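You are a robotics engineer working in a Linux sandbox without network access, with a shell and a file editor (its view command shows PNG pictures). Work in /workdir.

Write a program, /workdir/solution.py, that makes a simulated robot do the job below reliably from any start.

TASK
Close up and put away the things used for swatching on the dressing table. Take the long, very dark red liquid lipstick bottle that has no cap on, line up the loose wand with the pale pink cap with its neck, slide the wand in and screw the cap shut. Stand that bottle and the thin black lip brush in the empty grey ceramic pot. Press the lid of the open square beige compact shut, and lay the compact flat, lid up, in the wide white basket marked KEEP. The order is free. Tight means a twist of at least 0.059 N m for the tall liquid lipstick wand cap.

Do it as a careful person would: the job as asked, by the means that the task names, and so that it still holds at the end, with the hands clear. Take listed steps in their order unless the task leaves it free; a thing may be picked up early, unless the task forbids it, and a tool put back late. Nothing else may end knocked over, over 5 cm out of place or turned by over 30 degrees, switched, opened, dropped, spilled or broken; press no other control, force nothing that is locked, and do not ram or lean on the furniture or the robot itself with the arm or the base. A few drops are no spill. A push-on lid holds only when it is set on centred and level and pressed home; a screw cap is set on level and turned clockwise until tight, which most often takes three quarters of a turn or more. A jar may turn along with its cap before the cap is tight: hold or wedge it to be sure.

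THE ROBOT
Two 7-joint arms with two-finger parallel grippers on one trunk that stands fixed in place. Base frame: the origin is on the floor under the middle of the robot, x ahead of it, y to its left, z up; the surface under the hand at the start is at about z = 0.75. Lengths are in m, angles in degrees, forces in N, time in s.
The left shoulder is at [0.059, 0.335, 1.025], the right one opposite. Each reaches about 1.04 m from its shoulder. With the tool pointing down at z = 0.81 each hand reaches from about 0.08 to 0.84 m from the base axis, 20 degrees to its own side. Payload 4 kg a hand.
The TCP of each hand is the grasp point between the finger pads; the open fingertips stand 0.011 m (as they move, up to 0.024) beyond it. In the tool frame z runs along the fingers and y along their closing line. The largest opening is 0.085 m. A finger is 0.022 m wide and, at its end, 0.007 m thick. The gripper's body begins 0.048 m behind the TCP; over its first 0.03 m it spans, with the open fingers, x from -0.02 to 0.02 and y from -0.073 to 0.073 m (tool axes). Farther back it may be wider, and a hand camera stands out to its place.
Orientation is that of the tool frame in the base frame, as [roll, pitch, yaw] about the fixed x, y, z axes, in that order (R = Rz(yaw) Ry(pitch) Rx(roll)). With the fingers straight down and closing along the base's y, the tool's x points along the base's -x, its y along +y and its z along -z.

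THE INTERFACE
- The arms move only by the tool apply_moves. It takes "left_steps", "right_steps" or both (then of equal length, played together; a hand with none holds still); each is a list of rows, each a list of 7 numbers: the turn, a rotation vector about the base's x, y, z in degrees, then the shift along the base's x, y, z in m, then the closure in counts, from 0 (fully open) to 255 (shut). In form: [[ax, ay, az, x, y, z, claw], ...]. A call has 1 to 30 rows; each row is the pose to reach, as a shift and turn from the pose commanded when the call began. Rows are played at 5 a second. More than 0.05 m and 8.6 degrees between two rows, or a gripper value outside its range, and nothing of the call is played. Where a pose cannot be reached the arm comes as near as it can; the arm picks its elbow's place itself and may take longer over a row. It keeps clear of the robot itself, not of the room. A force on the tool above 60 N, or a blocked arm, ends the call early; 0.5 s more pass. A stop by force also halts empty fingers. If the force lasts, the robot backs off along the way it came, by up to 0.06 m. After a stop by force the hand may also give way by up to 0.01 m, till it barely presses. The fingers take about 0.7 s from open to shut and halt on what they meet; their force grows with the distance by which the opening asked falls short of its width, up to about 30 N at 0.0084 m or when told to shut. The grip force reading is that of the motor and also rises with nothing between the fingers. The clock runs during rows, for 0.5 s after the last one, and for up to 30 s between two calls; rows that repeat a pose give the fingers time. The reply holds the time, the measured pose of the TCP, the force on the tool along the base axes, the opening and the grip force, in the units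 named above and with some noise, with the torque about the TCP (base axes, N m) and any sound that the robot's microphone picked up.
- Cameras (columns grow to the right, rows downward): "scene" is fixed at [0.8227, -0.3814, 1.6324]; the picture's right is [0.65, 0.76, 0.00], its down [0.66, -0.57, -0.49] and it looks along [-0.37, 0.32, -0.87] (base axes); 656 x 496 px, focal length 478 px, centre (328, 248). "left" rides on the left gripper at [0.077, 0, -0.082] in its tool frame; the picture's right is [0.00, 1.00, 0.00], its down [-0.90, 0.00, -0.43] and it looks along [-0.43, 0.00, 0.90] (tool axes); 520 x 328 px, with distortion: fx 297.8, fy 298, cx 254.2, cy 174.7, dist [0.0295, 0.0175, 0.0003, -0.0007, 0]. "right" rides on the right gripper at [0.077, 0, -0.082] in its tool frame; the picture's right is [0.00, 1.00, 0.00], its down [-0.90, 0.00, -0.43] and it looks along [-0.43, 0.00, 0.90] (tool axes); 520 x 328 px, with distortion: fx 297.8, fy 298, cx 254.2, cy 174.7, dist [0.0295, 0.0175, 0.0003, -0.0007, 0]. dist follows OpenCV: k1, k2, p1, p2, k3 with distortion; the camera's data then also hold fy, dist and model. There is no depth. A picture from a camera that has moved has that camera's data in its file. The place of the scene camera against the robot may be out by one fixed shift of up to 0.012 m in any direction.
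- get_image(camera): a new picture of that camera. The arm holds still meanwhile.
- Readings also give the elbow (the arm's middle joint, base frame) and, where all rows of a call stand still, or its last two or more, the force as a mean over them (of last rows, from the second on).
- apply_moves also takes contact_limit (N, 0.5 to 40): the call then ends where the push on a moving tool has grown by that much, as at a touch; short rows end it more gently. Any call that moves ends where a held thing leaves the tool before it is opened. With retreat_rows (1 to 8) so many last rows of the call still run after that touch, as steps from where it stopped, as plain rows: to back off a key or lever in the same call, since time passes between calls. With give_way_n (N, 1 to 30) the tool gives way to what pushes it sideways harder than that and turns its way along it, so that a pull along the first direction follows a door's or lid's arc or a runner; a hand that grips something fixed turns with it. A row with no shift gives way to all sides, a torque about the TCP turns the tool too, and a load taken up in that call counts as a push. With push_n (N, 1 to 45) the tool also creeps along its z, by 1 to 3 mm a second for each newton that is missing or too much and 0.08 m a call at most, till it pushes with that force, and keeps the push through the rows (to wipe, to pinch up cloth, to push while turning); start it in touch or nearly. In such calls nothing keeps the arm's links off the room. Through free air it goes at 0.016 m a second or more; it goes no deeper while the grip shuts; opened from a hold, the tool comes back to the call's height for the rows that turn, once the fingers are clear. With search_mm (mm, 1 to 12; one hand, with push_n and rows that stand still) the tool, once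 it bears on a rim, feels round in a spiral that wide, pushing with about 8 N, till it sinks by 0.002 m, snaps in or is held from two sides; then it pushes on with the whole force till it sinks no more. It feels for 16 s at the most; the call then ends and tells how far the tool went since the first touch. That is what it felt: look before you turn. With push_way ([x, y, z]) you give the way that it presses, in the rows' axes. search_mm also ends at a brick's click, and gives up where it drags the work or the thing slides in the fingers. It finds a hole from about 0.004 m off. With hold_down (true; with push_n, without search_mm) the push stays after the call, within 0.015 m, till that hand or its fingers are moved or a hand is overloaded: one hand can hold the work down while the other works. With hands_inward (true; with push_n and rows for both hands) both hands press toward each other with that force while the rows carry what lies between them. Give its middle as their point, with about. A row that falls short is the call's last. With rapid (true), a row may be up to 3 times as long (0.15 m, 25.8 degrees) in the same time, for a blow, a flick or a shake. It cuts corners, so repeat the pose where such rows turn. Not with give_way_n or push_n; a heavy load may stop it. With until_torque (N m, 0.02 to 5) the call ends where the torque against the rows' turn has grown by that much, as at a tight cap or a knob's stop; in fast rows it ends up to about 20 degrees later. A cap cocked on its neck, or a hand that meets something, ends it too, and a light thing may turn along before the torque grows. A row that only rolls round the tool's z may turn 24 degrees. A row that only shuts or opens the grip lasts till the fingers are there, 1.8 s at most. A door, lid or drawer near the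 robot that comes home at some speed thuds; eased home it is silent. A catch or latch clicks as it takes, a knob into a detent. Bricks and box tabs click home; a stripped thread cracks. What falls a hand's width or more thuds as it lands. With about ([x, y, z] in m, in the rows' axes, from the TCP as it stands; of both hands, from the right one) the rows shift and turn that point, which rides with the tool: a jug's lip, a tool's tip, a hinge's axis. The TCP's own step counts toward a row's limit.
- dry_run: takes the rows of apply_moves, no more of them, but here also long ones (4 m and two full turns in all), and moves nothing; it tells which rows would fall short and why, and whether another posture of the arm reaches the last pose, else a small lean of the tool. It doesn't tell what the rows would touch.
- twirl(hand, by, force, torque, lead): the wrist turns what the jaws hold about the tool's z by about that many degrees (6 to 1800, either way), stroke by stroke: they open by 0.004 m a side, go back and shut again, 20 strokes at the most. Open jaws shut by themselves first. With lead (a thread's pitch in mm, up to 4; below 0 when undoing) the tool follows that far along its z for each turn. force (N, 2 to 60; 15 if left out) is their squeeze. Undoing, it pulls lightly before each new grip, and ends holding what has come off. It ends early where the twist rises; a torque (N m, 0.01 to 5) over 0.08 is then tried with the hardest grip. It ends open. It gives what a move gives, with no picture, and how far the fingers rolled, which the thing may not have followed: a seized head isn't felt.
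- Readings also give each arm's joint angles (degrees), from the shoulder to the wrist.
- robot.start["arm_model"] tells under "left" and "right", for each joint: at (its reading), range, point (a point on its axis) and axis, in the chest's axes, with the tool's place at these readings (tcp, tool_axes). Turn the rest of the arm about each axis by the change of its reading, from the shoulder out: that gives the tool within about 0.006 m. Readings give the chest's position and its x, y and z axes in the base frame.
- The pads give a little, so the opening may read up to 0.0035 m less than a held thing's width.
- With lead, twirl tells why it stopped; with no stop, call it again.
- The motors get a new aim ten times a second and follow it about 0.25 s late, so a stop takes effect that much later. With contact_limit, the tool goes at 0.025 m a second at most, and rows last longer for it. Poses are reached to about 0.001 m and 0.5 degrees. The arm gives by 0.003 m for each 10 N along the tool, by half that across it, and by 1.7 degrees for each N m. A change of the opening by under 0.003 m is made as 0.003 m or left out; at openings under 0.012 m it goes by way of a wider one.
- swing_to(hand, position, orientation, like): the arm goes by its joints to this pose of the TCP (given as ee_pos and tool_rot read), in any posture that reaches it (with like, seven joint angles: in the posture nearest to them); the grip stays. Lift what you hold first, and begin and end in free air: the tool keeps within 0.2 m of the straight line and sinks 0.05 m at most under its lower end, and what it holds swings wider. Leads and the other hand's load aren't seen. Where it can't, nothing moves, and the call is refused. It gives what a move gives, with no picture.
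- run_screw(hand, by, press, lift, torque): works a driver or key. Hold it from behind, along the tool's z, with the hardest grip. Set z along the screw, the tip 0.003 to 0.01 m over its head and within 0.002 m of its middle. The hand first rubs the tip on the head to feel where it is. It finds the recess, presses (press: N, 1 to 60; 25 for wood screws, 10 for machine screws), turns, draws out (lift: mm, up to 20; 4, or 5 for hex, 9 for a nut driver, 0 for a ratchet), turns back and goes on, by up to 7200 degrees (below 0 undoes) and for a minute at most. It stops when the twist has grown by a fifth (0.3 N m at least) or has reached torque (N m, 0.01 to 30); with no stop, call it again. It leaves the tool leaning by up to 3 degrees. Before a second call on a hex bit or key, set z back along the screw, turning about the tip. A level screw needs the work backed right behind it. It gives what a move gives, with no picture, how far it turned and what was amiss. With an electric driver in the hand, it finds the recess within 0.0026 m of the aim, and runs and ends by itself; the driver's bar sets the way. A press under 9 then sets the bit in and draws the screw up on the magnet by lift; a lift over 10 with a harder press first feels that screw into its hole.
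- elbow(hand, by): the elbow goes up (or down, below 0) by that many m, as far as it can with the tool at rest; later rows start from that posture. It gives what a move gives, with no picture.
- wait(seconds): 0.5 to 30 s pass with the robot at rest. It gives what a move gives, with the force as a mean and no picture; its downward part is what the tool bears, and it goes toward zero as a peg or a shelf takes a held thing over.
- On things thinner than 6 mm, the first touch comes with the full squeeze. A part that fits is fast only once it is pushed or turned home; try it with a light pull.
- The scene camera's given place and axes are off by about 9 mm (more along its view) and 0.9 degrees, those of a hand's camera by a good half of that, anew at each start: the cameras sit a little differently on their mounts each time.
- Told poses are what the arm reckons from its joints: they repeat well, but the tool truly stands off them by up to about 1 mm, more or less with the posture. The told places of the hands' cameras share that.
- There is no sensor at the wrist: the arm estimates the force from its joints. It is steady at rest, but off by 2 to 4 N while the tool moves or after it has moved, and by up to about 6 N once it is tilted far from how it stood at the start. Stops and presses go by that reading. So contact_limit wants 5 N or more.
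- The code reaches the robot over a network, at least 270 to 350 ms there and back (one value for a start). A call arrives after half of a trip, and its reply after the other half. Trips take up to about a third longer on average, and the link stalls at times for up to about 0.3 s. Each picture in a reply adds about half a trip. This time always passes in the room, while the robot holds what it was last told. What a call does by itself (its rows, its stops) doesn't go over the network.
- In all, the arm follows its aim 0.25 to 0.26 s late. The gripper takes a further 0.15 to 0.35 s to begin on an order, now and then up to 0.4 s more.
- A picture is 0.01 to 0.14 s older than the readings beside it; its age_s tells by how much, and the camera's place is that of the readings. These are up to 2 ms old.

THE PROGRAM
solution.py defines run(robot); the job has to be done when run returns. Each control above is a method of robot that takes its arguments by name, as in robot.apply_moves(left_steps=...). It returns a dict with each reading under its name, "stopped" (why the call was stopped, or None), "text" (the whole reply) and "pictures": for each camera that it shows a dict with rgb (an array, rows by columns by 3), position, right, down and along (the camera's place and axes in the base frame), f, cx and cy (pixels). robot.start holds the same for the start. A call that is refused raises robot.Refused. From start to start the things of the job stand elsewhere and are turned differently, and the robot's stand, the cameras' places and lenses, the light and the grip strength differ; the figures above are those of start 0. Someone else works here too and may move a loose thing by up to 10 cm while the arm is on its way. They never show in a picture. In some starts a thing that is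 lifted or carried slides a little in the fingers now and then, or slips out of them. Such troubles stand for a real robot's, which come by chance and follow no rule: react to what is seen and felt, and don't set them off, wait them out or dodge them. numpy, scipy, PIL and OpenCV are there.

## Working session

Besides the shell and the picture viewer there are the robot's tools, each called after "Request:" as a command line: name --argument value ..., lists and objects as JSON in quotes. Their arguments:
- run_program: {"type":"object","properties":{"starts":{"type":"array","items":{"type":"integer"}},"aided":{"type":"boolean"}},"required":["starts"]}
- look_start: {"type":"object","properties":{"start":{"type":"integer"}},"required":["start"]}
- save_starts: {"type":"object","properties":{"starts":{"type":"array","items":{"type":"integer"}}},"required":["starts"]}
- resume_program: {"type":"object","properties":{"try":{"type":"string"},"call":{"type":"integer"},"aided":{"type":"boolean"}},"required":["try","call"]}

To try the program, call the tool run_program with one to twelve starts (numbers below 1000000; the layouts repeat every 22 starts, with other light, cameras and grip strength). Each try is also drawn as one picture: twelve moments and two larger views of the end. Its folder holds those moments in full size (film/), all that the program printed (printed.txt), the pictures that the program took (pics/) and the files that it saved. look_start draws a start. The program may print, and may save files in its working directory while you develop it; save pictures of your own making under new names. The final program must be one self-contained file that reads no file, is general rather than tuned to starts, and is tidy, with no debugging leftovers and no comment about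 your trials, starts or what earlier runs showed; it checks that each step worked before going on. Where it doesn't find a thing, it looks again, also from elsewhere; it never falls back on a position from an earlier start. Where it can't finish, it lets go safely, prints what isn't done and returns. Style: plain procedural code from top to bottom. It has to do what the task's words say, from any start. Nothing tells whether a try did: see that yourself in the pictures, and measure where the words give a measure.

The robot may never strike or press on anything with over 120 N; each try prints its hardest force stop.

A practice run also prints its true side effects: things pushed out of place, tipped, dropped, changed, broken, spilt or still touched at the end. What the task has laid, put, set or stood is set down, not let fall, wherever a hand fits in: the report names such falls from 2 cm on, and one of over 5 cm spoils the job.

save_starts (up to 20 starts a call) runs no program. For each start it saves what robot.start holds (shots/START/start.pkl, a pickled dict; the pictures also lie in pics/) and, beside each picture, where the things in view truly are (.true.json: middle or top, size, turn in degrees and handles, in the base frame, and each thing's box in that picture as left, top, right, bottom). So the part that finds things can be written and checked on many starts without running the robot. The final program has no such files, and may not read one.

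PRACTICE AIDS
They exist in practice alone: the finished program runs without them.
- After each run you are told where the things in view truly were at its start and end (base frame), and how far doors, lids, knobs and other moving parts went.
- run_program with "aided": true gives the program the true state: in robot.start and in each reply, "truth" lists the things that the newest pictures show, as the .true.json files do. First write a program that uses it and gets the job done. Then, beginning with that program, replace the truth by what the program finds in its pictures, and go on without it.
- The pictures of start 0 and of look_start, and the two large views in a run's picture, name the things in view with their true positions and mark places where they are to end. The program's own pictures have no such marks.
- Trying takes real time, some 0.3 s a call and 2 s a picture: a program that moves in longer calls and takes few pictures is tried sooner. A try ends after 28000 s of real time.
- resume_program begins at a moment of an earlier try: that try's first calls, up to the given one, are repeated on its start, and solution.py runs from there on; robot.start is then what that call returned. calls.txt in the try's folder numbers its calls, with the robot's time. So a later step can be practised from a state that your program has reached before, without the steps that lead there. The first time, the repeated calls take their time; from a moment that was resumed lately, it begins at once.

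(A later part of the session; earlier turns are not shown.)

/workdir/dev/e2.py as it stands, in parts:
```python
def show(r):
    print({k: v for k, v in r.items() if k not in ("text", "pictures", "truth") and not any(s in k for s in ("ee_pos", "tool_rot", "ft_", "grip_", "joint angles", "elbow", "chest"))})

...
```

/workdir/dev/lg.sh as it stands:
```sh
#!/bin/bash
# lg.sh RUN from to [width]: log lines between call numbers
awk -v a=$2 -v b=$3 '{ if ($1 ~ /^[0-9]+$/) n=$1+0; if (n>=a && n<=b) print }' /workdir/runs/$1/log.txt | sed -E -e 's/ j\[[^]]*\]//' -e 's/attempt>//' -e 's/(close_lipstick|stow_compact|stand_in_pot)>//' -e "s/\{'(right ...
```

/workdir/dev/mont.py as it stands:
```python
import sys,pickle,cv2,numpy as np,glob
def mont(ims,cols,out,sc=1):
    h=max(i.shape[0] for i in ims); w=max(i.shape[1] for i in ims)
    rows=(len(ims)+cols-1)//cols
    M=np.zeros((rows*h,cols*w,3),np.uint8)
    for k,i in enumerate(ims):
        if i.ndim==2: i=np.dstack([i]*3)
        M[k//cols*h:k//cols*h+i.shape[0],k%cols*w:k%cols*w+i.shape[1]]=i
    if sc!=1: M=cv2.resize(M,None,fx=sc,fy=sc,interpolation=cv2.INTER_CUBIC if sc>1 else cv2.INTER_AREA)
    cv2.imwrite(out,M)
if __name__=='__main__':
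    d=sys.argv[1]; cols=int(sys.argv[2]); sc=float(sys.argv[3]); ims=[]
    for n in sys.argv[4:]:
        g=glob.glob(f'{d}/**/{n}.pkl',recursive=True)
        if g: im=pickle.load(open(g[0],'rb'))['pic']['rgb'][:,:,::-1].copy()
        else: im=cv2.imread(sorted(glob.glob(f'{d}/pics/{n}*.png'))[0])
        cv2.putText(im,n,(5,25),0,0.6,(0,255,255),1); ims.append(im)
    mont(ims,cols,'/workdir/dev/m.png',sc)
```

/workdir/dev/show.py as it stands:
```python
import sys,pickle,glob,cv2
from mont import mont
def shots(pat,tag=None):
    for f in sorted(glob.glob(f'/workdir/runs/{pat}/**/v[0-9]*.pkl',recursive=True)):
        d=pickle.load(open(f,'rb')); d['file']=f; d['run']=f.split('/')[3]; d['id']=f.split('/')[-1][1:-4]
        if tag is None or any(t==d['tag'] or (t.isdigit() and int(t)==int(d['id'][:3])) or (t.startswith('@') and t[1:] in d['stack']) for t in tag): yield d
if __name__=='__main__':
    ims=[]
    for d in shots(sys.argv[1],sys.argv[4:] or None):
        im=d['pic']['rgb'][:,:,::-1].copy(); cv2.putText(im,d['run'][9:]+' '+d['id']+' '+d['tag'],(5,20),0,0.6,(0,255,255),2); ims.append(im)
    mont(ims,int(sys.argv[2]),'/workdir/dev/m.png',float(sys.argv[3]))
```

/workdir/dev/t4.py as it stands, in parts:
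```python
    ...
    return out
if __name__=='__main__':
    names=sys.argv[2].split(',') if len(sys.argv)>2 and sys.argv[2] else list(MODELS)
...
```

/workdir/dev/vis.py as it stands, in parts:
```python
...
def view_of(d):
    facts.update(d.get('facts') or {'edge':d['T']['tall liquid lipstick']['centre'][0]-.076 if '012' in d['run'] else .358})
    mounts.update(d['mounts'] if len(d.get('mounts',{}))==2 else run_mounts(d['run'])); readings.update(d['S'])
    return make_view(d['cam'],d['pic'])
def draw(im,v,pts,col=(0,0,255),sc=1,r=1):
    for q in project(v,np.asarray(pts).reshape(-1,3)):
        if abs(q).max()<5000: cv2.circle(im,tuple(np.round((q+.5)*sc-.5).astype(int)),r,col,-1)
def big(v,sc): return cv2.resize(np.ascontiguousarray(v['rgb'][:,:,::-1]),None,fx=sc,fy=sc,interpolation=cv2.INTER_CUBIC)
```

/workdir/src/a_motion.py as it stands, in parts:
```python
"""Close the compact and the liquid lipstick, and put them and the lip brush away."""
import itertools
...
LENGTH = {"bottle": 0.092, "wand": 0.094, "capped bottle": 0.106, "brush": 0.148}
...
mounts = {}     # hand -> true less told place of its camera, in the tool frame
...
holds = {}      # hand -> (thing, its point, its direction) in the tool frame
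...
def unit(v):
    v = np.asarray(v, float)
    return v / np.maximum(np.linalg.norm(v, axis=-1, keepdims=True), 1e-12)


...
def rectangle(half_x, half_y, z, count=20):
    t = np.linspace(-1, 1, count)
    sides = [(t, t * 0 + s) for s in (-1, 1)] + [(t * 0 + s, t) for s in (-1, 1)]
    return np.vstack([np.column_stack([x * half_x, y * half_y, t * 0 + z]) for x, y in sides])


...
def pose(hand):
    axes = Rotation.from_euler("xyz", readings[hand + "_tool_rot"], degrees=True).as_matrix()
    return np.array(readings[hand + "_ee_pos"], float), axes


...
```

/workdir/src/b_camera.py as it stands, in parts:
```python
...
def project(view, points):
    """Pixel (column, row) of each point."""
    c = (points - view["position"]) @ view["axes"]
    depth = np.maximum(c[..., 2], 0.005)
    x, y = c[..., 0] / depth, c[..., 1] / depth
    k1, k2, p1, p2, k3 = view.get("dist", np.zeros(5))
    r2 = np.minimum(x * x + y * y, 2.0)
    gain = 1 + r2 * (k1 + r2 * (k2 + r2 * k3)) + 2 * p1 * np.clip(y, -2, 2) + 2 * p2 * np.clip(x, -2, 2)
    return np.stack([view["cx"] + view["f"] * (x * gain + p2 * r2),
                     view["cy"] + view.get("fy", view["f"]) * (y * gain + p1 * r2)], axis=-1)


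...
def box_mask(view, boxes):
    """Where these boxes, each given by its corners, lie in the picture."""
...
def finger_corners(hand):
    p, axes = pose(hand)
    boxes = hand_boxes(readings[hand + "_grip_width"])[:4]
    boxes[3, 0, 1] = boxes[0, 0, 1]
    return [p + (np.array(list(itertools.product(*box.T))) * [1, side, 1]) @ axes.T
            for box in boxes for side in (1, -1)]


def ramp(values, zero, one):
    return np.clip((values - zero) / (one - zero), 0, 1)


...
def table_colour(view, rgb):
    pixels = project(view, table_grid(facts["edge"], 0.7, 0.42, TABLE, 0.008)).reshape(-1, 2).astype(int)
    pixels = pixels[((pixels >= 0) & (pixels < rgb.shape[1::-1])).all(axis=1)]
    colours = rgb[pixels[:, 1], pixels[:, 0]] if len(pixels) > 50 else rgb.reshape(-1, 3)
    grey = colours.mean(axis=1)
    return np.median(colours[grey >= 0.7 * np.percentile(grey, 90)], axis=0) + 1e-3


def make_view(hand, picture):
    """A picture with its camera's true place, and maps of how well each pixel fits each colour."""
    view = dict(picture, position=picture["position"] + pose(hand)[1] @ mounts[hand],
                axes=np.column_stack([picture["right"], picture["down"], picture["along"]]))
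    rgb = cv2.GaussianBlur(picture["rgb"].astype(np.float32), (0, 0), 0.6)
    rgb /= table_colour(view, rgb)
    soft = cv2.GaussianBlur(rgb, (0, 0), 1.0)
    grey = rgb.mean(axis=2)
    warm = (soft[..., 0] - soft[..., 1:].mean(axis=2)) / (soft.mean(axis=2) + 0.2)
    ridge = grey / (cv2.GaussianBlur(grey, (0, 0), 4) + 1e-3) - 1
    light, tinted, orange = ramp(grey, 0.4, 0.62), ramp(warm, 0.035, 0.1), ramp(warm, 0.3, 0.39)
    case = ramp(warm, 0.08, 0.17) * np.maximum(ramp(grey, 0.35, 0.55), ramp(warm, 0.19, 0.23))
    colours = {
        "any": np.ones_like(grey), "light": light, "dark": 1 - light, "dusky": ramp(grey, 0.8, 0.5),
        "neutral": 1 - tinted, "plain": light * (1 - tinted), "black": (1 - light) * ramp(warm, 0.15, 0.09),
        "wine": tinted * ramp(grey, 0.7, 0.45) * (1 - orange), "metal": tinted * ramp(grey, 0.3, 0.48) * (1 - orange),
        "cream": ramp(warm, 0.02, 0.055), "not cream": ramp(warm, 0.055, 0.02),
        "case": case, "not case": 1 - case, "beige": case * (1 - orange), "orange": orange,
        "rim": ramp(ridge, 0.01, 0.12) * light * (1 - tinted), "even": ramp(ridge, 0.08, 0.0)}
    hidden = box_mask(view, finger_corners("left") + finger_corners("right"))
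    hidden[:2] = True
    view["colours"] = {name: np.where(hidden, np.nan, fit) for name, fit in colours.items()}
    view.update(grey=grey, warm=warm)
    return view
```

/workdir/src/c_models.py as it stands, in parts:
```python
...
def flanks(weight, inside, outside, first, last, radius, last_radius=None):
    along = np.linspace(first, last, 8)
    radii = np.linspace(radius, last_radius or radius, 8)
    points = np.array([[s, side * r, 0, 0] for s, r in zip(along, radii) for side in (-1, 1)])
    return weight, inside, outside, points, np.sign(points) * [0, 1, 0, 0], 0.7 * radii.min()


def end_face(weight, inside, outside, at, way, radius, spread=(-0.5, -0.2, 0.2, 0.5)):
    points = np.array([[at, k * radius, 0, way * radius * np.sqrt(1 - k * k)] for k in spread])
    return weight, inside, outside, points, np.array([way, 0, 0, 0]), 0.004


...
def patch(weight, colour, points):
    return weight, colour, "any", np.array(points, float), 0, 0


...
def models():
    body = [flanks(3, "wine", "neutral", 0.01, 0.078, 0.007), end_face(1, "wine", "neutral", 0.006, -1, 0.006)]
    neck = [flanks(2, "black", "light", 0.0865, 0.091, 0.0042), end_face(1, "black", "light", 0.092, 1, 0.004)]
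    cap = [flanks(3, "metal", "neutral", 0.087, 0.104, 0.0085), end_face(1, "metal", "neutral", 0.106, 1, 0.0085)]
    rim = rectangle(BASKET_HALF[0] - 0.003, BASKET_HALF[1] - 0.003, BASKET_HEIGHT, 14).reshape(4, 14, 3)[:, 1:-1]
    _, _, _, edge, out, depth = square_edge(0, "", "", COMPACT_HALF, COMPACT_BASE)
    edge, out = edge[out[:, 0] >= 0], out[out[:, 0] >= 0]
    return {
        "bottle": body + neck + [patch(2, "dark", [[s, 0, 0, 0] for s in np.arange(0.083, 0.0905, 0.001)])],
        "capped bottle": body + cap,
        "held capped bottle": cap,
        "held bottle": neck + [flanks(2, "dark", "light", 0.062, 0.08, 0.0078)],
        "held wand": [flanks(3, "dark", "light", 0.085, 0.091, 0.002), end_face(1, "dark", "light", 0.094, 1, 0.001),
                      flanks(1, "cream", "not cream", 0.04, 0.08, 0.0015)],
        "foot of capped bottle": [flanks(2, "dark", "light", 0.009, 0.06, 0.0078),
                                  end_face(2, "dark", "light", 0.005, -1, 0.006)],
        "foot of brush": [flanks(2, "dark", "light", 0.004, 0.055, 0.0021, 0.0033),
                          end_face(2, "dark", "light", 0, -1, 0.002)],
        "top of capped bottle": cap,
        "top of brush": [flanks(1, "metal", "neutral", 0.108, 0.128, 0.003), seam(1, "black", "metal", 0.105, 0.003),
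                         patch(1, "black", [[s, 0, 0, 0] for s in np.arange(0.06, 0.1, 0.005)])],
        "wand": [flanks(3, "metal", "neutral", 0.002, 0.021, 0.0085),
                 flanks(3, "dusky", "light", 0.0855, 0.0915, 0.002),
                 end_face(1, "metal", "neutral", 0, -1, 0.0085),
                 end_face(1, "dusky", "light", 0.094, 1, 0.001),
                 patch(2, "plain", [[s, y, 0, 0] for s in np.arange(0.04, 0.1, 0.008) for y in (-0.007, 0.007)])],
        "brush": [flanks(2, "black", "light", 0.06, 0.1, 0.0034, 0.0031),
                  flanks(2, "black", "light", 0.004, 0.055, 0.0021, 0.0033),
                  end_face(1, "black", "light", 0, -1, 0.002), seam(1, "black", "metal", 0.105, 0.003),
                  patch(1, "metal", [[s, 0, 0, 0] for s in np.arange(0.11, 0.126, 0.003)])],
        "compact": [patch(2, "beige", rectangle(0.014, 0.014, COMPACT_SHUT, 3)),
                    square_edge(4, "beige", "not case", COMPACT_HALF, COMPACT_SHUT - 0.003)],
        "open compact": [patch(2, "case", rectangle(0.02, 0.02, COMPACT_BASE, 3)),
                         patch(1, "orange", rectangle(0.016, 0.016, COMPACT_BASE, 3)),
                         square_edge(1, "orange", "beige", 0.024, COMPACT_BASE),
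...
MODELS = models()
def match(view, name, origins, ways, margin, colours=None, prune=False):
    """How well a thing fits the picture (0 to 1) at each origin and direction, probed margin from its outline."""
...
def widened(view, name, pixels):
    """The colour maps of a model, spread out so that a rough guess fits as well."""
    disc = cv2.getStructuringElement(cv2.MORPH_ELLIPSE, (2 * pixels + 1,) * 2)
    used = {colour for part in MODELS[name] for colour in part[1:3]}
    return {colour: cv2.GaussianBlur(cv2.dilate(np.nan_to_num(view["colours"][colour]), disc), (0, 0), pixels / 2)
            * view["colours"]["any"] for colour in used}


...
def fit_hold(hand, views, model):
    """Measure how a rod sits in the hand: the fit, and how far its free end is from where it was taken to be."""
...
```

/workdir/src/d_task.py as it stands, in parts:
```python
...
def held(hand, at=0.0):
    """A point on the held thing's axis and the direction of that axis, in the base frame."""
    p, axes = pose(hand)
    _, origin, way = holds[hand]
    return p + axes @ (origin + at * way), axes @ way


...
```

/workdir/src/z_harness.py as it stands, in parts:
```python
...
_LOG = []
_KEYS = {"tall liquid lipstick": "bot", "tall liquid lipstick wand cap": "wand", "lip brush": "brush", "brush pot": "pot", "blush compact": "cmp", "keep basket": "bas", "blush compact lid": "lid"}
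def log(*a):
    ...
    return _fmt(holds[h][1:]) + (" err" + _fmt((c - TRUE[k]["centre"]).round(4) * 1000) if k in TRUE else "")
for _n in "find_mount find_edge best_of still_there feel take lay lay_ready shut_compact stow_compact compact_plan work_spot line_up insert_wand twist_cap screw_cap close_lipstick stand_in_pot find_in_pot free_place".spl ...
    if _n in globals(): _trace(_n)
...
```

View /workdir/dev/m.png

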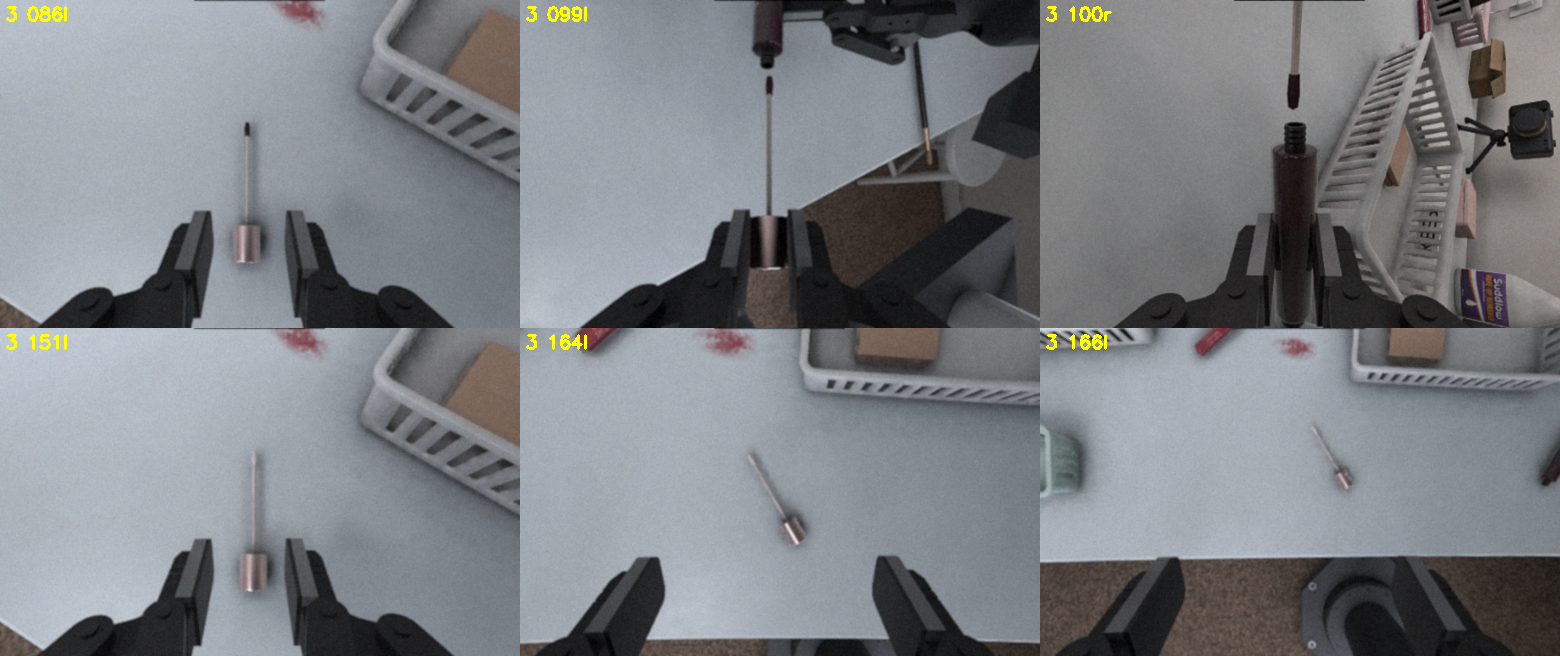

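```bash
cd /workdir/dev && ./lg.sh 013_start3 101 137 | grep -v "^ = \(feel\|lay\|still\)"; python3 show.py 013_start3 2 1.5 118 122 138 170
```

```text
101 t199 l free_hands>lay_aside>lay>travel p[.3931,-.0503,.7949] F[2.6,-1.9,-2.4] w.0168/23.8 bot((.513,-.101,.805),-158.0,70) wand((.437,-.05,.775),-89.0,88)
102 t200 l free_hands>lay_aside>lay>feel p[.3935,-.0485,.785] F[.3,-2.6,-2.8] w.0168/23.5 wand((.437,-.048,.765),-89.0,88)
103 t202 l free_hands>lay_aside>lay>feel p[.3935,-.0489,.7774] F[.2,.2,-1.0] w.0168/23.5 STOP:F6 wand((.437,-.049,.758),-89.0,88)
104 t203 l free_hands>lay_aside>lay p[.3937,-.0487,.7785] F[1.3,-.6,-2.0] w.0168/23.7 wand((.437,-.049,.759),-89.0,88)
105 t205 l free_hands>lay_aside>lay>release>set_fingers p[.3937,-.0489,.7785] F[.8,-.9,-2.0] w.028/.1 wand((.437,-.049,.758),-90.0,90)
106 t207 l free_hands>lay_aside>lay p[.394,-.0491,.8384] F[1.0,-1.0,-2.4] w.028/.0 
107 t208 l free_hands>make_room>park>travel>rise p[.3938,-.0488,.8804] F[1.0,-.3,-2.8] w.028/.1 
108 t212 l free_hands>make_room>park>travel p[.4198,.3807,.9996] F[.9,-.8,-1.7] w.028/.1 
 = free_place (bottle,.) -> ([.5278,-.173,.7585],[-.866,.5,.0]) 
109 t213 r free_hands>lay_aside>lay>travel>rise p[.5114,-.1164,.878] F[-2.0,-.9,-3.8] w.0164/24.0 bot((.513,-.102,.869),-158.0,70)
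110 t216 r free_hands>lay_aside>lay>travel p[.4897,-.1522,.8783] F[.2,.2,-1.7] w.0164/23.5 bot((.487,-.151,.861),-120.0,92)
111 t221 r free_hands>lay_aside>lay>feel p[.4879,-.1523,.7831] F[-.5,-.7,-2.3] w.0164/23.9 bot((.486,-.151,.766),-120.0,91)
112 t223 r free_hands>lay_aside>lay>feel p[.4894,-.1524,.7755] F[.1,.4,-2.9] w.0164/23.3 STOP:F8 bot((.487,-.151,.759),-120.0,90)
113 t224 r free_hands>lay_aside>lay p[.4891,-.152,.7766] F[-.7,1.3,-3.3] w.0164/23.8 bot((.487,-.151,.76),-120.0,91)
114 t226 r free_hands>lay_aside>lay>release>set_fingers p[.489,-.1523,.7764] F[-.5,1.4,-3.6] w.0284/.0 bot((.487,-.151,.758),-120.0,90)
115 t228 r free_hands>lay_aside>lay p[.4887,-.1527,.8369] F[-2.1,-.3,-2.2] w.0284/.1 
116 t229 r free_hands>rise p[.4888,-.153,.8799] F[-1.0,-1.6,-3.0] w.0284/.0 
117 t234 r lay_ready>LOC>travel p[.4031,-.0494,.9234] F[-1.1,-.4,-3.0] w.0852/.0 
118 PIC right lay_ready>LOC 
 = best_of (.,(wand)) -> (.9993,([.3915,-.0482,.7585],[1.0,-.0075,.0]),wand) 
119 t238 r lay_ready>take>make_room>park>travel p[.4196,-.3804,1.0002] F[-.5,1.9,-2.3] w.0852/.0 
120 t242 l lay_ready>take>travel p[.4031,-.049,.8797] F[2.1,1.2,-.9] w.032/.0 
121 t243 l lay_ready>take>travel p[.4034,-.0481,.8338] F[1.5,.2,-.6] w.032/.0 
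122 PIC left lay_ready>take>still_there 
 = fit_near (.,wand,([.3915,-.0482,.7585],[1.0,-.0075,.0])) -> (.9935,([.3908,-.0492,.7585],[.9999,.0137,.0]))
123 t246 l lay_ready>take p[.4029,-.0486,.8025] F[.0,-.1,-.4] w.032/.1 
124 t248 l lay_ready>take>feel p[.4032,-.0487,.7836] F[.6,-.5,-3.2] w.032/.0 
125 t250 l lay_ready>take>feel p[.4022,-.0494,.7732] F[-.7,.5,-1.1] w.032/.0 STOP:F7 
126 t251 l lay_ready>take p[.4028,-.0486,.7753] F[.7,-.1,-.4] w.032/.0 
127 t253 l lay_ready>take>set_fingers p[.4028,-.0487,.7754] F[.7,-.2,-.4] w.0168/23.8 wand((.437,-.048,.759),-89.0,90)
 = take (.,left,wand,(.0120,1,0)) -> True 
 = free_place (wand,.) -> ([.4473,.1765,.7585],[.866,.5,.0]) 
128 t254 l lay_ready>lay_aside>lay>travel>rise p[.403,-.0484,.8049] F[1.0,-.3,-2.2] w.0168/23.7 wand((.437,-.048,.788),-89.0,90)
129 t257 l lay_ready>lay_aside>lay>travel p[.4578,.1819,.8052] F[2.3,-1.5,.3] w.0168/24.1 wand((.488,.199,.789),-60.0,90)
130 t258 l lay_ready>lay_aside>lay>feel p[.458,.1828,.7838] F[.0,-.8,.1] w.0168/24.0 wand((.488,.2,.767),-60.0,90)
131 t261 l lay_ready>lay_aside>lay>feel p[.4579,.1827,.7752] F[-.6,.1,.4] w.0168/23.9 STOP:F8 wand((.488,.2,.759),-60.0,90)
132 t262 l lay_ready>lay_aside>lay p[.4581,.1829,.7759] F[.8,.6,-2.0] w.0168/24.2 wand((.488,.2,.76),-60.0,90)
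133 t264 l lay_ready>lay_aside>lay>release>set_fingers p[.4582,.1828,.7759] F[.8,1.5,-2.5] w.0276/.0 wand((.489,.199,.759),-60.0,90)
134 t265 l lay_ready>lay_aside>lay p[.4576,.1827,.8359] F[1.2,.0,-.3] w.0276/.0 
135 t266 l lay_ready>LOC>make_room>park>travel>rise p[.457,.1827,.8808] F[-.4,-.3,-1.1] w.0276/.2 
136 t269 l lay_ready>LOC>make_room>park>travel p[.4203,.3798,.9983] F[2.0,-.4,-2.3] w.0276/.1 
137 t272 r lay_ready>LOC>travel p[.4531,-.149,.9234] F[-1.6,-1.6,-2.6] w.0852/.1 
```

View /workdir/dev/m.png

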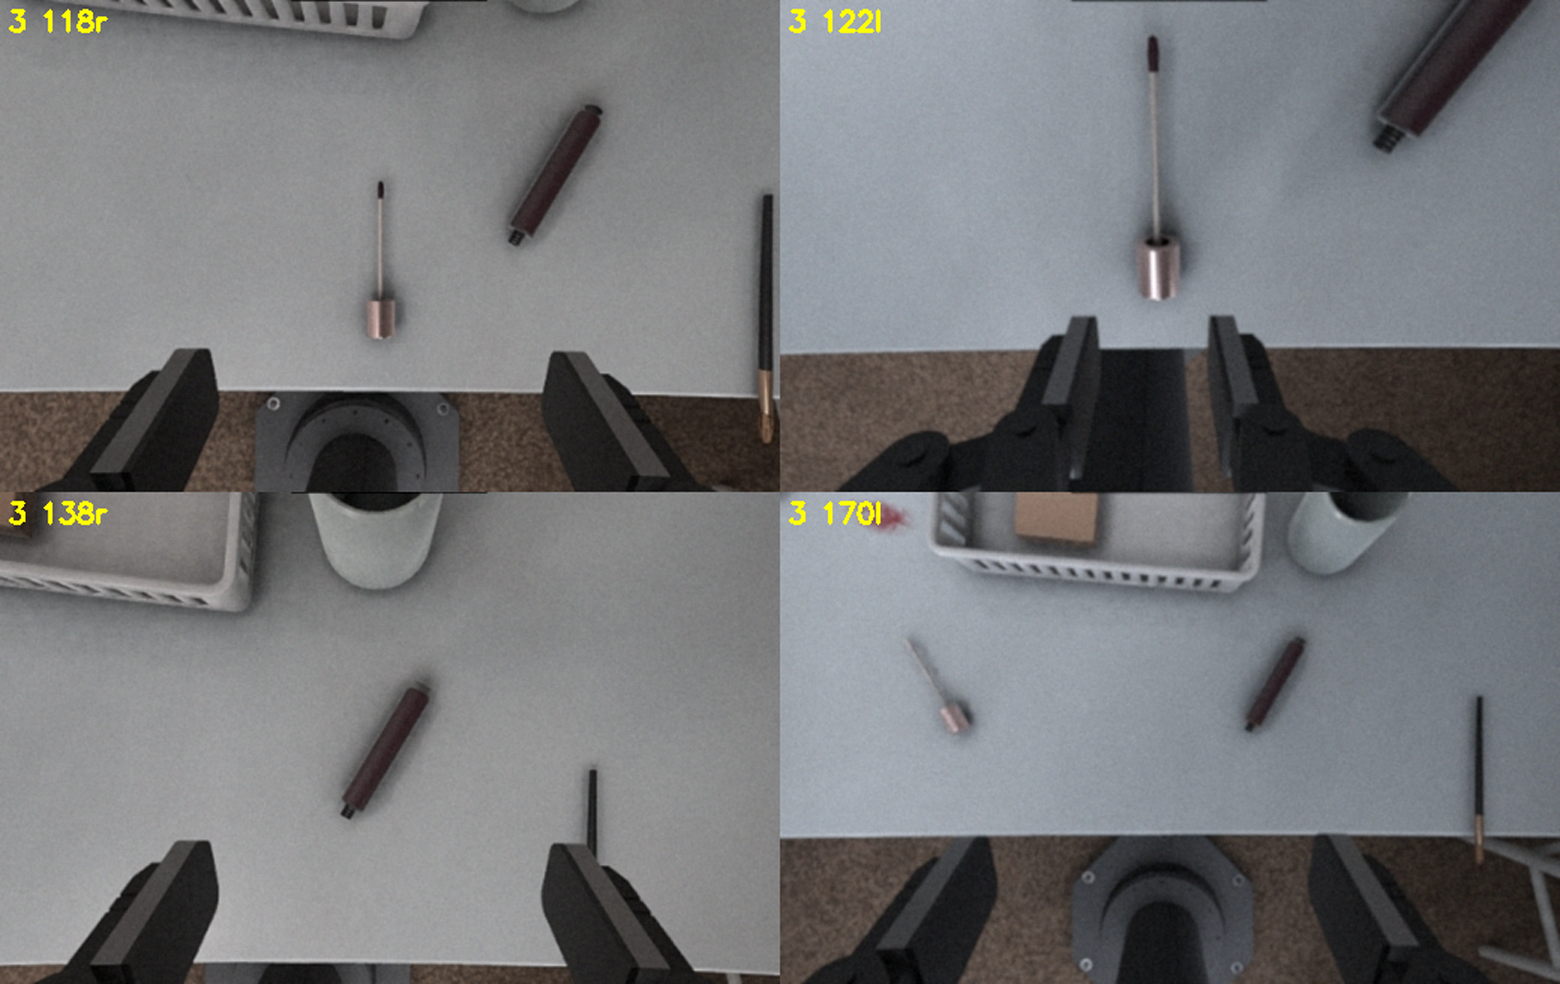

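```bash
cd /workdir && for r in runs/*; do echo $r $(tail -1 $r/calls.txt | cut -c1-60); done; ls runs/013_start3/film; ./dev/lg.sh 013_start3 140 151 | grep -v "^ ="
```

```text
runs/003_start0 33 40.2 s get_image
runs/004_start15 48 76.3 s apply_moves
runs/005_start22 73 68.9 s get_image
runs/006_start22 41 61.4 s get_image
runs/007_start22 69 173.6 s get_image
runs/008_start22 81 147.9 s get_image
runs/009_start22 81 254.7 s get_image
runs/010_start0 3 7.1 s get_image
runs/010_start18 3 7.1 s get_image
runs/011_start0 106 181.5 s get_image
runs/012_start45 15 28.4 s get_image
runs/012_start46 15 30.4 s get_image
runs/012_start48 15 32.2 s get_image
runs/012_start49 15 24.0 s get_image
runs/012_start52 15 30.8 s get_image
runs/012_start53 15 27.9 s get_image
runs/012_start58 15 30.2 s get_image
runs/012_start61 15 29.0 s get_image
runs/012_start62 15 31.5 s get_image
runs/012_start63 15 28.4 s get_image
runs/013_start0 349 685.9 s apply_moves
runs/013_start3 305 609.6 s swing_to
00_0s.png
01_27s.png
02_58s.png
03_91s.png
04_118s.png
05_152s.png
06_193s.png
07_242s.png
08_304s.png
09_398s.png
10_494s.png
11_610s.png
140 t279 r take>travel p[.4893,-.1517,.8336] F[-1.0,.8,-3.4] w.032/.1 
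141 PIC right take>still_there 
142 t282 r take p[.4894,-.1536,.8034] F[-1.7,-.3,-.6] w.032/.1 
143 t284 r take>feel p[.4892,-.1528,.7825] F[-.4,-.8,-1.6] w.032/.1 
144 t286 r take>feel p[.4892,-.1533,.774] F[-2.2,-.9,-1.3] w.032/.2 STOP:F7 
145 t287 r take p[.4891,-.1531,.7764] F[-1.5,-.3,-2.5] w.032/.1 
146 t289 r take>set_fingers p[.489,-.1531,.7761] F[-1.6,-.3,-2.4] w.0168/23.8 bot((.487,-.152,.758),-122.0,90)
147 t290 r travel>rise p[.4886,-.1525,.7924] F[-1.0,-1.4,-4.1] w.0168/23.9 bot((.486,-.151,.775),-122.0,90)
148 t293 r travel p[.512,-.1169,.8143] F[-1.1,-3.1,-2.5] w.0168/23.6 bot((.514,-.101,.805),-157.0,70)
149 t296 l take>travel p[.4495,.1776,.8808] F[1.3,-.4,-3.4] w.0316/.1 
150 t298 l take>travel p[.4494,.1777,.8356] F[2.2,-1.3,.3] w.0316/.1 bot((.513,-.101,.805),-157.0,70)
151 PIC left take>still_there 
```

```bash
cd /workdir/dev && cat > t6.py <<'E'
from vis import *
ims=[]
for run,ids in (('013_start3',['99','100','151','164','166']),('013_start0',['119','120'])):
    for d in shots(run,ids):
        v=view_of(d); rgb=v['rgb']
        soft=cv2.GaussianBlur(rgb.astype(np.float32),(0,0),0.7); bg=cv2.medianBlur(np.ascontiguousarray(rgb),25).astype(np.float32)
        rel=(soft+8)/(bg+8)-1
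        g=rel.mean(axis=2); w=cv2.GaussianBlur(rel[...,0]-rel[...,2],(0,0),.7)
        row=[rgb[:,:,::-1]]+[cv2.cvtColor((np.clip(x,0,1)*255).astype(np.uint8),cv2.COLOR_GRAY2BGR) for x in (.5+g*2.5,.5+w*4)]
        c={'164':(150,330),'166':(230,410)}.get(d['id'][:3],(170,350))
        ims.append(np.vstack([x[0:240,c[0]:c[1]] for x in row]))
cv2.imwrite('m.png',cv2.resize(np.hstack(ims),None,fx=1.3,fy=1.3))
E
python3 t6.py
```

```text
(no output)
```

View /workdir/dev/m.png

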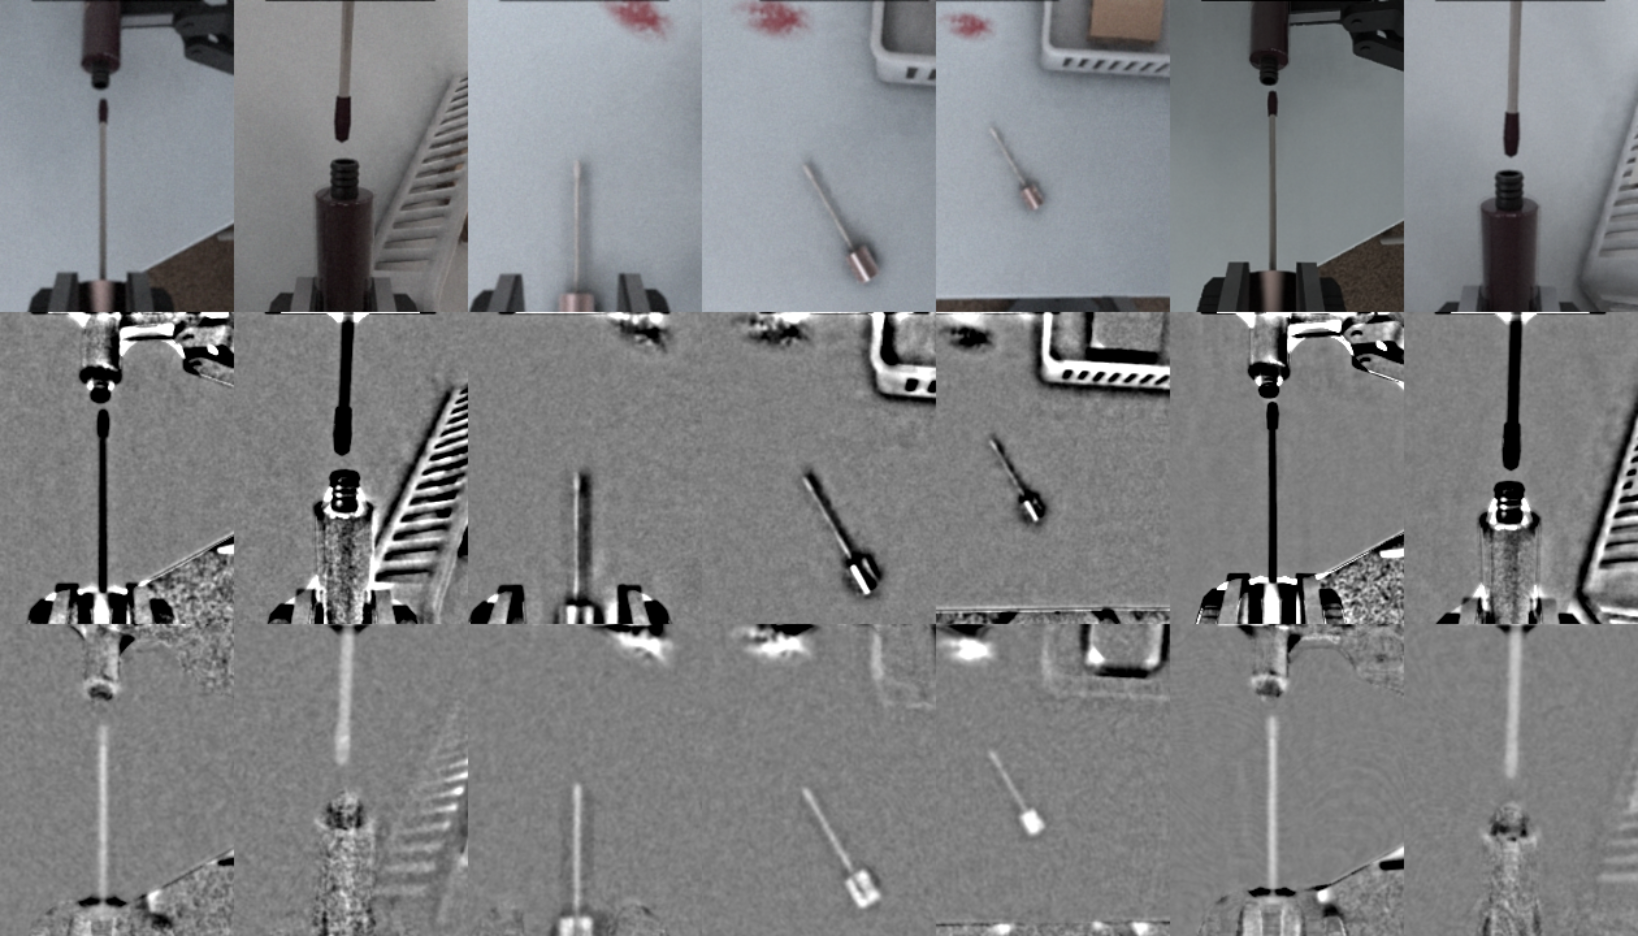

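```bash
cd /workdir && python3 - <<'E'
s=open('src/b_camera.py').read()
a=s.index('def make_view')
s=s[:a]+'''def disc(radius):
    return cv2.getStructuringElement(cv2.MORPH_ELLIPSE, (2 * radius + 1,) * 2)


def colour_maps(view):
    """How well each pixel fits each colour, from 0 to 1, with the table top taken as white."""
    rgb = cv2.GaussianBlur(view["rgb"].astype(np.float32), (0, 0), 0.6)
    local = (rgb + 8) / (cv2.medianBlur(np.ascontiguousarray(view["rgb"]), 31) + np.float32(8))
    rgb /= table_colour(view, rgb)
    soft = cv2.GaussianBlur(rgb, (0, 0), 1.0)
    grey = rgb.mean(axis=2)
    warm = (soft[..., 0] - soft[..., 1:].mean(axis=2)) / (soft.mean(axis=2) + 0.2)
    ridge = grey / (cv2.GaussianBlur(grey, (0, 0), 4) + 1e-3) - 1
    glint = ramp(cv2.morphologyEx(grey, cv2.MORPH_TOPHAT, disc(4)), 0.04, 0.12)
    light, tinted, orange = ramp(grey, 0.4, 0.62), ramp(warm, 0.035, 0.1), ramp(warm, 0.3, 0.39)
    wine = tinted * ramp(grey, 0.7, 0.45) * (1 - orange)
    metal = tinted * ramp(grey, 0.3, 0.48) * (1 - orange)
    metal = np.maximum(metal, np.maximum(glint, ramp(grey, 1.15, 1.3)) * cv2.dilate(metal, disc(4)))
    case = ramp(warm, 0.08, 0.17) * np.maximum(ramp(grey, 0.35, 0.55), ramp(warm, 0.19, 0.23))
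    cream = ramp(cv2.GaussianBlur(local[..., 0] - local[..., 2], (0, 0), 0.8), 0.015, 0.045)
    stem = np.maximum(cream, ramp(local.mean(axis=2), 0.75, 0.6))
    return {
        "any": np.ones_like(grey), "light": light, "dark": 1 - light, "dusky": ramp(grey, 0.8, 0.5),
        "neutral": 1 - tinted, "plain": light * (1 - tinted), "black": (1 - light) * ramp(warm, 0.15, 0.09),
        "wine": np.maximum(wine, glint * cv2.dilate(wine, disc(4))),
        "metal": metal, "mirror": np.maximum(metal, 1 - light), "stem": stem, "bare": 1 - stem,
        "case": case, "not case": 1 - case, "beige": case * (1 - orange), "orange": orange,
        "rim": ramp(ridge, 0.01, 0.12) * light * (1 - tinted), "even": ramp(ridge, 0.08, 0.0)}


def make_view(hand, picture):
    """A picture with its camera's true place and its colour maps, blank where the hand's own fingers show."""
    view = dict(picture, position=picture["position"] + pose(hand)[1] @ mounts[hand],
                axes=np.column_stack([picture["right"], picture["down"], picture["along"]]))
    hidden = box_mask(view, finger_corners(hand))
    hidden[:2] = True
    view["colours"] = {name: np.where(hidden, np.nan, fit) for name, fit in colour_maps(view).items()}
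    return view
'''
open('src/b_camera.py','w').write(s)
s=open('src/c_models.py').read()
s=s.replace('''    disc = cv2.getStructuringElement(cv2.MORPH_ELLIPSE, (2 * pixels + 1,) * 2)
''','').replace('view["colours"][colour]), disc)','view["colours"][colour]), disc(pixels))')
s=s.replace('''        "held capped bottle": cap,
''','''        "held capped bottle": [flanks(3, "mirror", "neutral", 0.088, 0.105, 0.0085),
                               end_face(2, "mirror", "neutral", 0.108, 1, 0.0085, (-0.8, -0.5, -0.2, 0.2, 0.5, 0.8)),
                               patch(1, "metal", [[s, y, 0, 0] for s in (0.092, 0.097, 0.102) for y in (-0.003, 0, 0.003)])],
''')
s=s.replace('''        "held wand": [flanks(3, "dark", "light", 0.085, 0.091, 0.002), end_face(1, "dark", "light", 0.094, 1, 0.001),
                      flanks(1, "cream", "not cream", 0.04, 0.08, 0.0015)],
''','''        "held wand": stem,
''')
s=s.replace('''    rim = rectangle(''','''    stem = [flanks(2, "stem", "bare", 0.084, 0.091, 0.002), flanks(2, "stem", "bare", 0.06, 0.08, 0.0015),
            end_face(1, "stem", "bare", 0.094, 1, 0.001)]
    rim = rectangle(''')
a=s.index('        "wand": [flanks'); b=s.index('        "brush": [flanks')
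s=s[:a]+'''        "wand": [flanks(4, "metal", "neutral", 0.002, 0.021, 0.0085), flanks(2, "stem", "bare", 0.032, 0.058, 0.0015),
                 *stem, end_face(1, "metal", "neutral", 0, -1, 0.0085),
                 patch(2, "plain", [[s, y, 0, 0] for s in np.arange(0.04, 0.1, 0.008) for y in (-0.007, 0.007)])],
'''+s[b:]
open('src/c_models.py','w').write(s)
E
cat > dev/t7.py <<'E'
# replay fit_hold: t7.py RUNGLOB [stackword] [draw]
from vis import *
from multiprocessing import Pool
KEY={"wand":"tall liquid lipstick wand cap","brush":"lip brush"}
def groups(pat,word):
    D=[d for d in shots(pat) if ('line_up' in d['stack'] or 'screw_cap' in d['stack'] or d['stack'].endswith('stand_in_pot>look>photograph') or 'check_hold' in d['stack']) and word in d['stack']]
    i=0
    while i<len(D):
        n=2 if D[i]['cam']=='left' else 1
        yield D[i:i+n]; i+=n
def job(g):
    holds.clear(); holds.update(g[-1]['holds']); V=[view_of(d) for d in g]; out=f"{g[0]['run'][4:]} {g[0]['id']}"; ims=[big(v,2) for v in V]; errs={}
    for h in sorted(holds):
        n=holds[h][0]; m=('held ' if len(V)==2 else 'foot of ')+n
        sc,mv=fit_hold(h,V,m); T=g[-1]['T'].get(KEY.get(n,'tall liquid lipstick'))
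        e=(held(h,LENGTH[n if n!='capped bottle' else 'bottle']/2)[0]-T['centre'])*1000 if T else np.zeros(3); errs[h]=e
        each=[match(v,m,*(x[None] for x in held(h)),.002)[0] for v in V]
        out+=f" | {n[:6]} {sc:.2f}{np.round(each,2)} mv{mv*1000:.1f} e{e.round(1)}"
        o,w=held(h)
        for v,im in zip(V,ims):
            sd=unit(np.cross(v['position']-o,w))
            for part in MODELS[m]: draw(im,v,o+part[3][:,:3]@np.array([w,sd,np.cross(w,sd)]),(0,255,0),2,1)
    return out,ims
if __name__=='__main__':
    R=Pool(2).map(job,list(groups(sys.argv[1],sys.argv[2] if len(sys.argv)>2 else '')))
    for o,_ in R: print(o.replace('0.','.').replace('[ ','[').replace('  ',' ') if 0 else o)
    if len(sys.argv)>3: mont([im[:500,300:760] for o,ims in R for im in ims if sys.argv[3]=='all' or any(k in o[:16] for k in sys.argv[3:])],4,'m.png',.9)
E
cd dev; python3 t7.py '013*' '' 'start0 119' 'start0 130' 'start3 099'; python3 t4.py '012*' wand; python3 t4.py '013_start3' wand,bottle
```

```text
start0 113l | wand 0.88[1.   0.77] mv2.8 e[-0.2  0.2  0.4] | bottle 0.91[0.84 0.98] mv1.2 e[ 1.2 -0.5  0.5]
start0 116l | wand 0.96[1.   0.93] mv1.4 e[0.1 0.4 0.8] | bottle 0.98[0.98 0.98] mv0.8 e[ 0.7 -1.4  1.8]
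start0 119l | wand 0.95[0.97 0.94] mv1.2 e[ 0.  -0.6  1.5] | bottle 0.96[0.95 0.98] mv0.3 e[ 0.6 -0.9  1.1]
start0 130l | capped 0.88[0.9  0.86] mv1.4 e[ 0.2 -1.9 -0.4]
start0 338r | brush 0.98[0.98] mv4.1 e[ 0.2 -0.3  3.5]
start3 096l | wand 0.79[1.   0.62] mv6.3 e[-2.   0.9  1.7] | bottle 0.79[0.65 0.96] mv2.5 e[2.2 0.2 1.1]
start3 099l | wand 0.74[0.67 0.81] mv15.4 e[13.1 -7.3 -4.1] | bottle 0.84[0.74 0.96] mv0.4 e[2.2 0.2 1.8]
start3 293r | brush 0.98[0.98] mv5.3 e[0.7 0.4 3.1]
== wand: good 25 full 20 time 0.44/0.83 score [0.85 0.86 0.96 0.99] err [1.8 6.5] ang [0.2 0.6] lowest [('49', '000l'), ('49', '003l'), ('46', '003l')]
   missed: []
   false: ['61/013r v0.0 s0.65 e477 a5', '62/015r v0.0 s0.61 e454 a118', '53/007l v0.0 s0.60 e474 a6', '58/007l v0.0 s0.59 e478 a5', '45/003l v0.4 s0.59 e158 a108']
== wand: good 32 full 28 time 0.45/1.04 score [0.76 0.81 0.89 1.  ] err [0.9 5.2] ang [0.4 0.9] lowest [('3', '196l'), ('3', '245l'), ('3', '212l')]
   missed: []
   false: ['3/285r v0.0 s0.62 e517 a55', '3/027r v0.0 s0.58 e473 a6', '3/009r v0.0 s0.58 e683 a91', '3/096l v0.7 s0.57 e56 a24', '3/000r v0.0 s0.56 e238 a110']
== bottle: good 36 full 24 time 0.32/0.64 score [0.93 0.95 0.99 1.  ] err [3.4 5.9] ang [0.2 1.4] lowest [('3', '303r'), ('3', '220l'), ('3', '204l')]
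   missed: []
   false: ['3/264r v0.7 s0.91 e4 a179', '3/050l v0.5 s0.78 e4 a177', '3/016r v0.7 s0.74 e2 a175', '3/052l v0.6 s0.71 e4 a179', '3/227l v0.1 s0.69 e621 a114']
```

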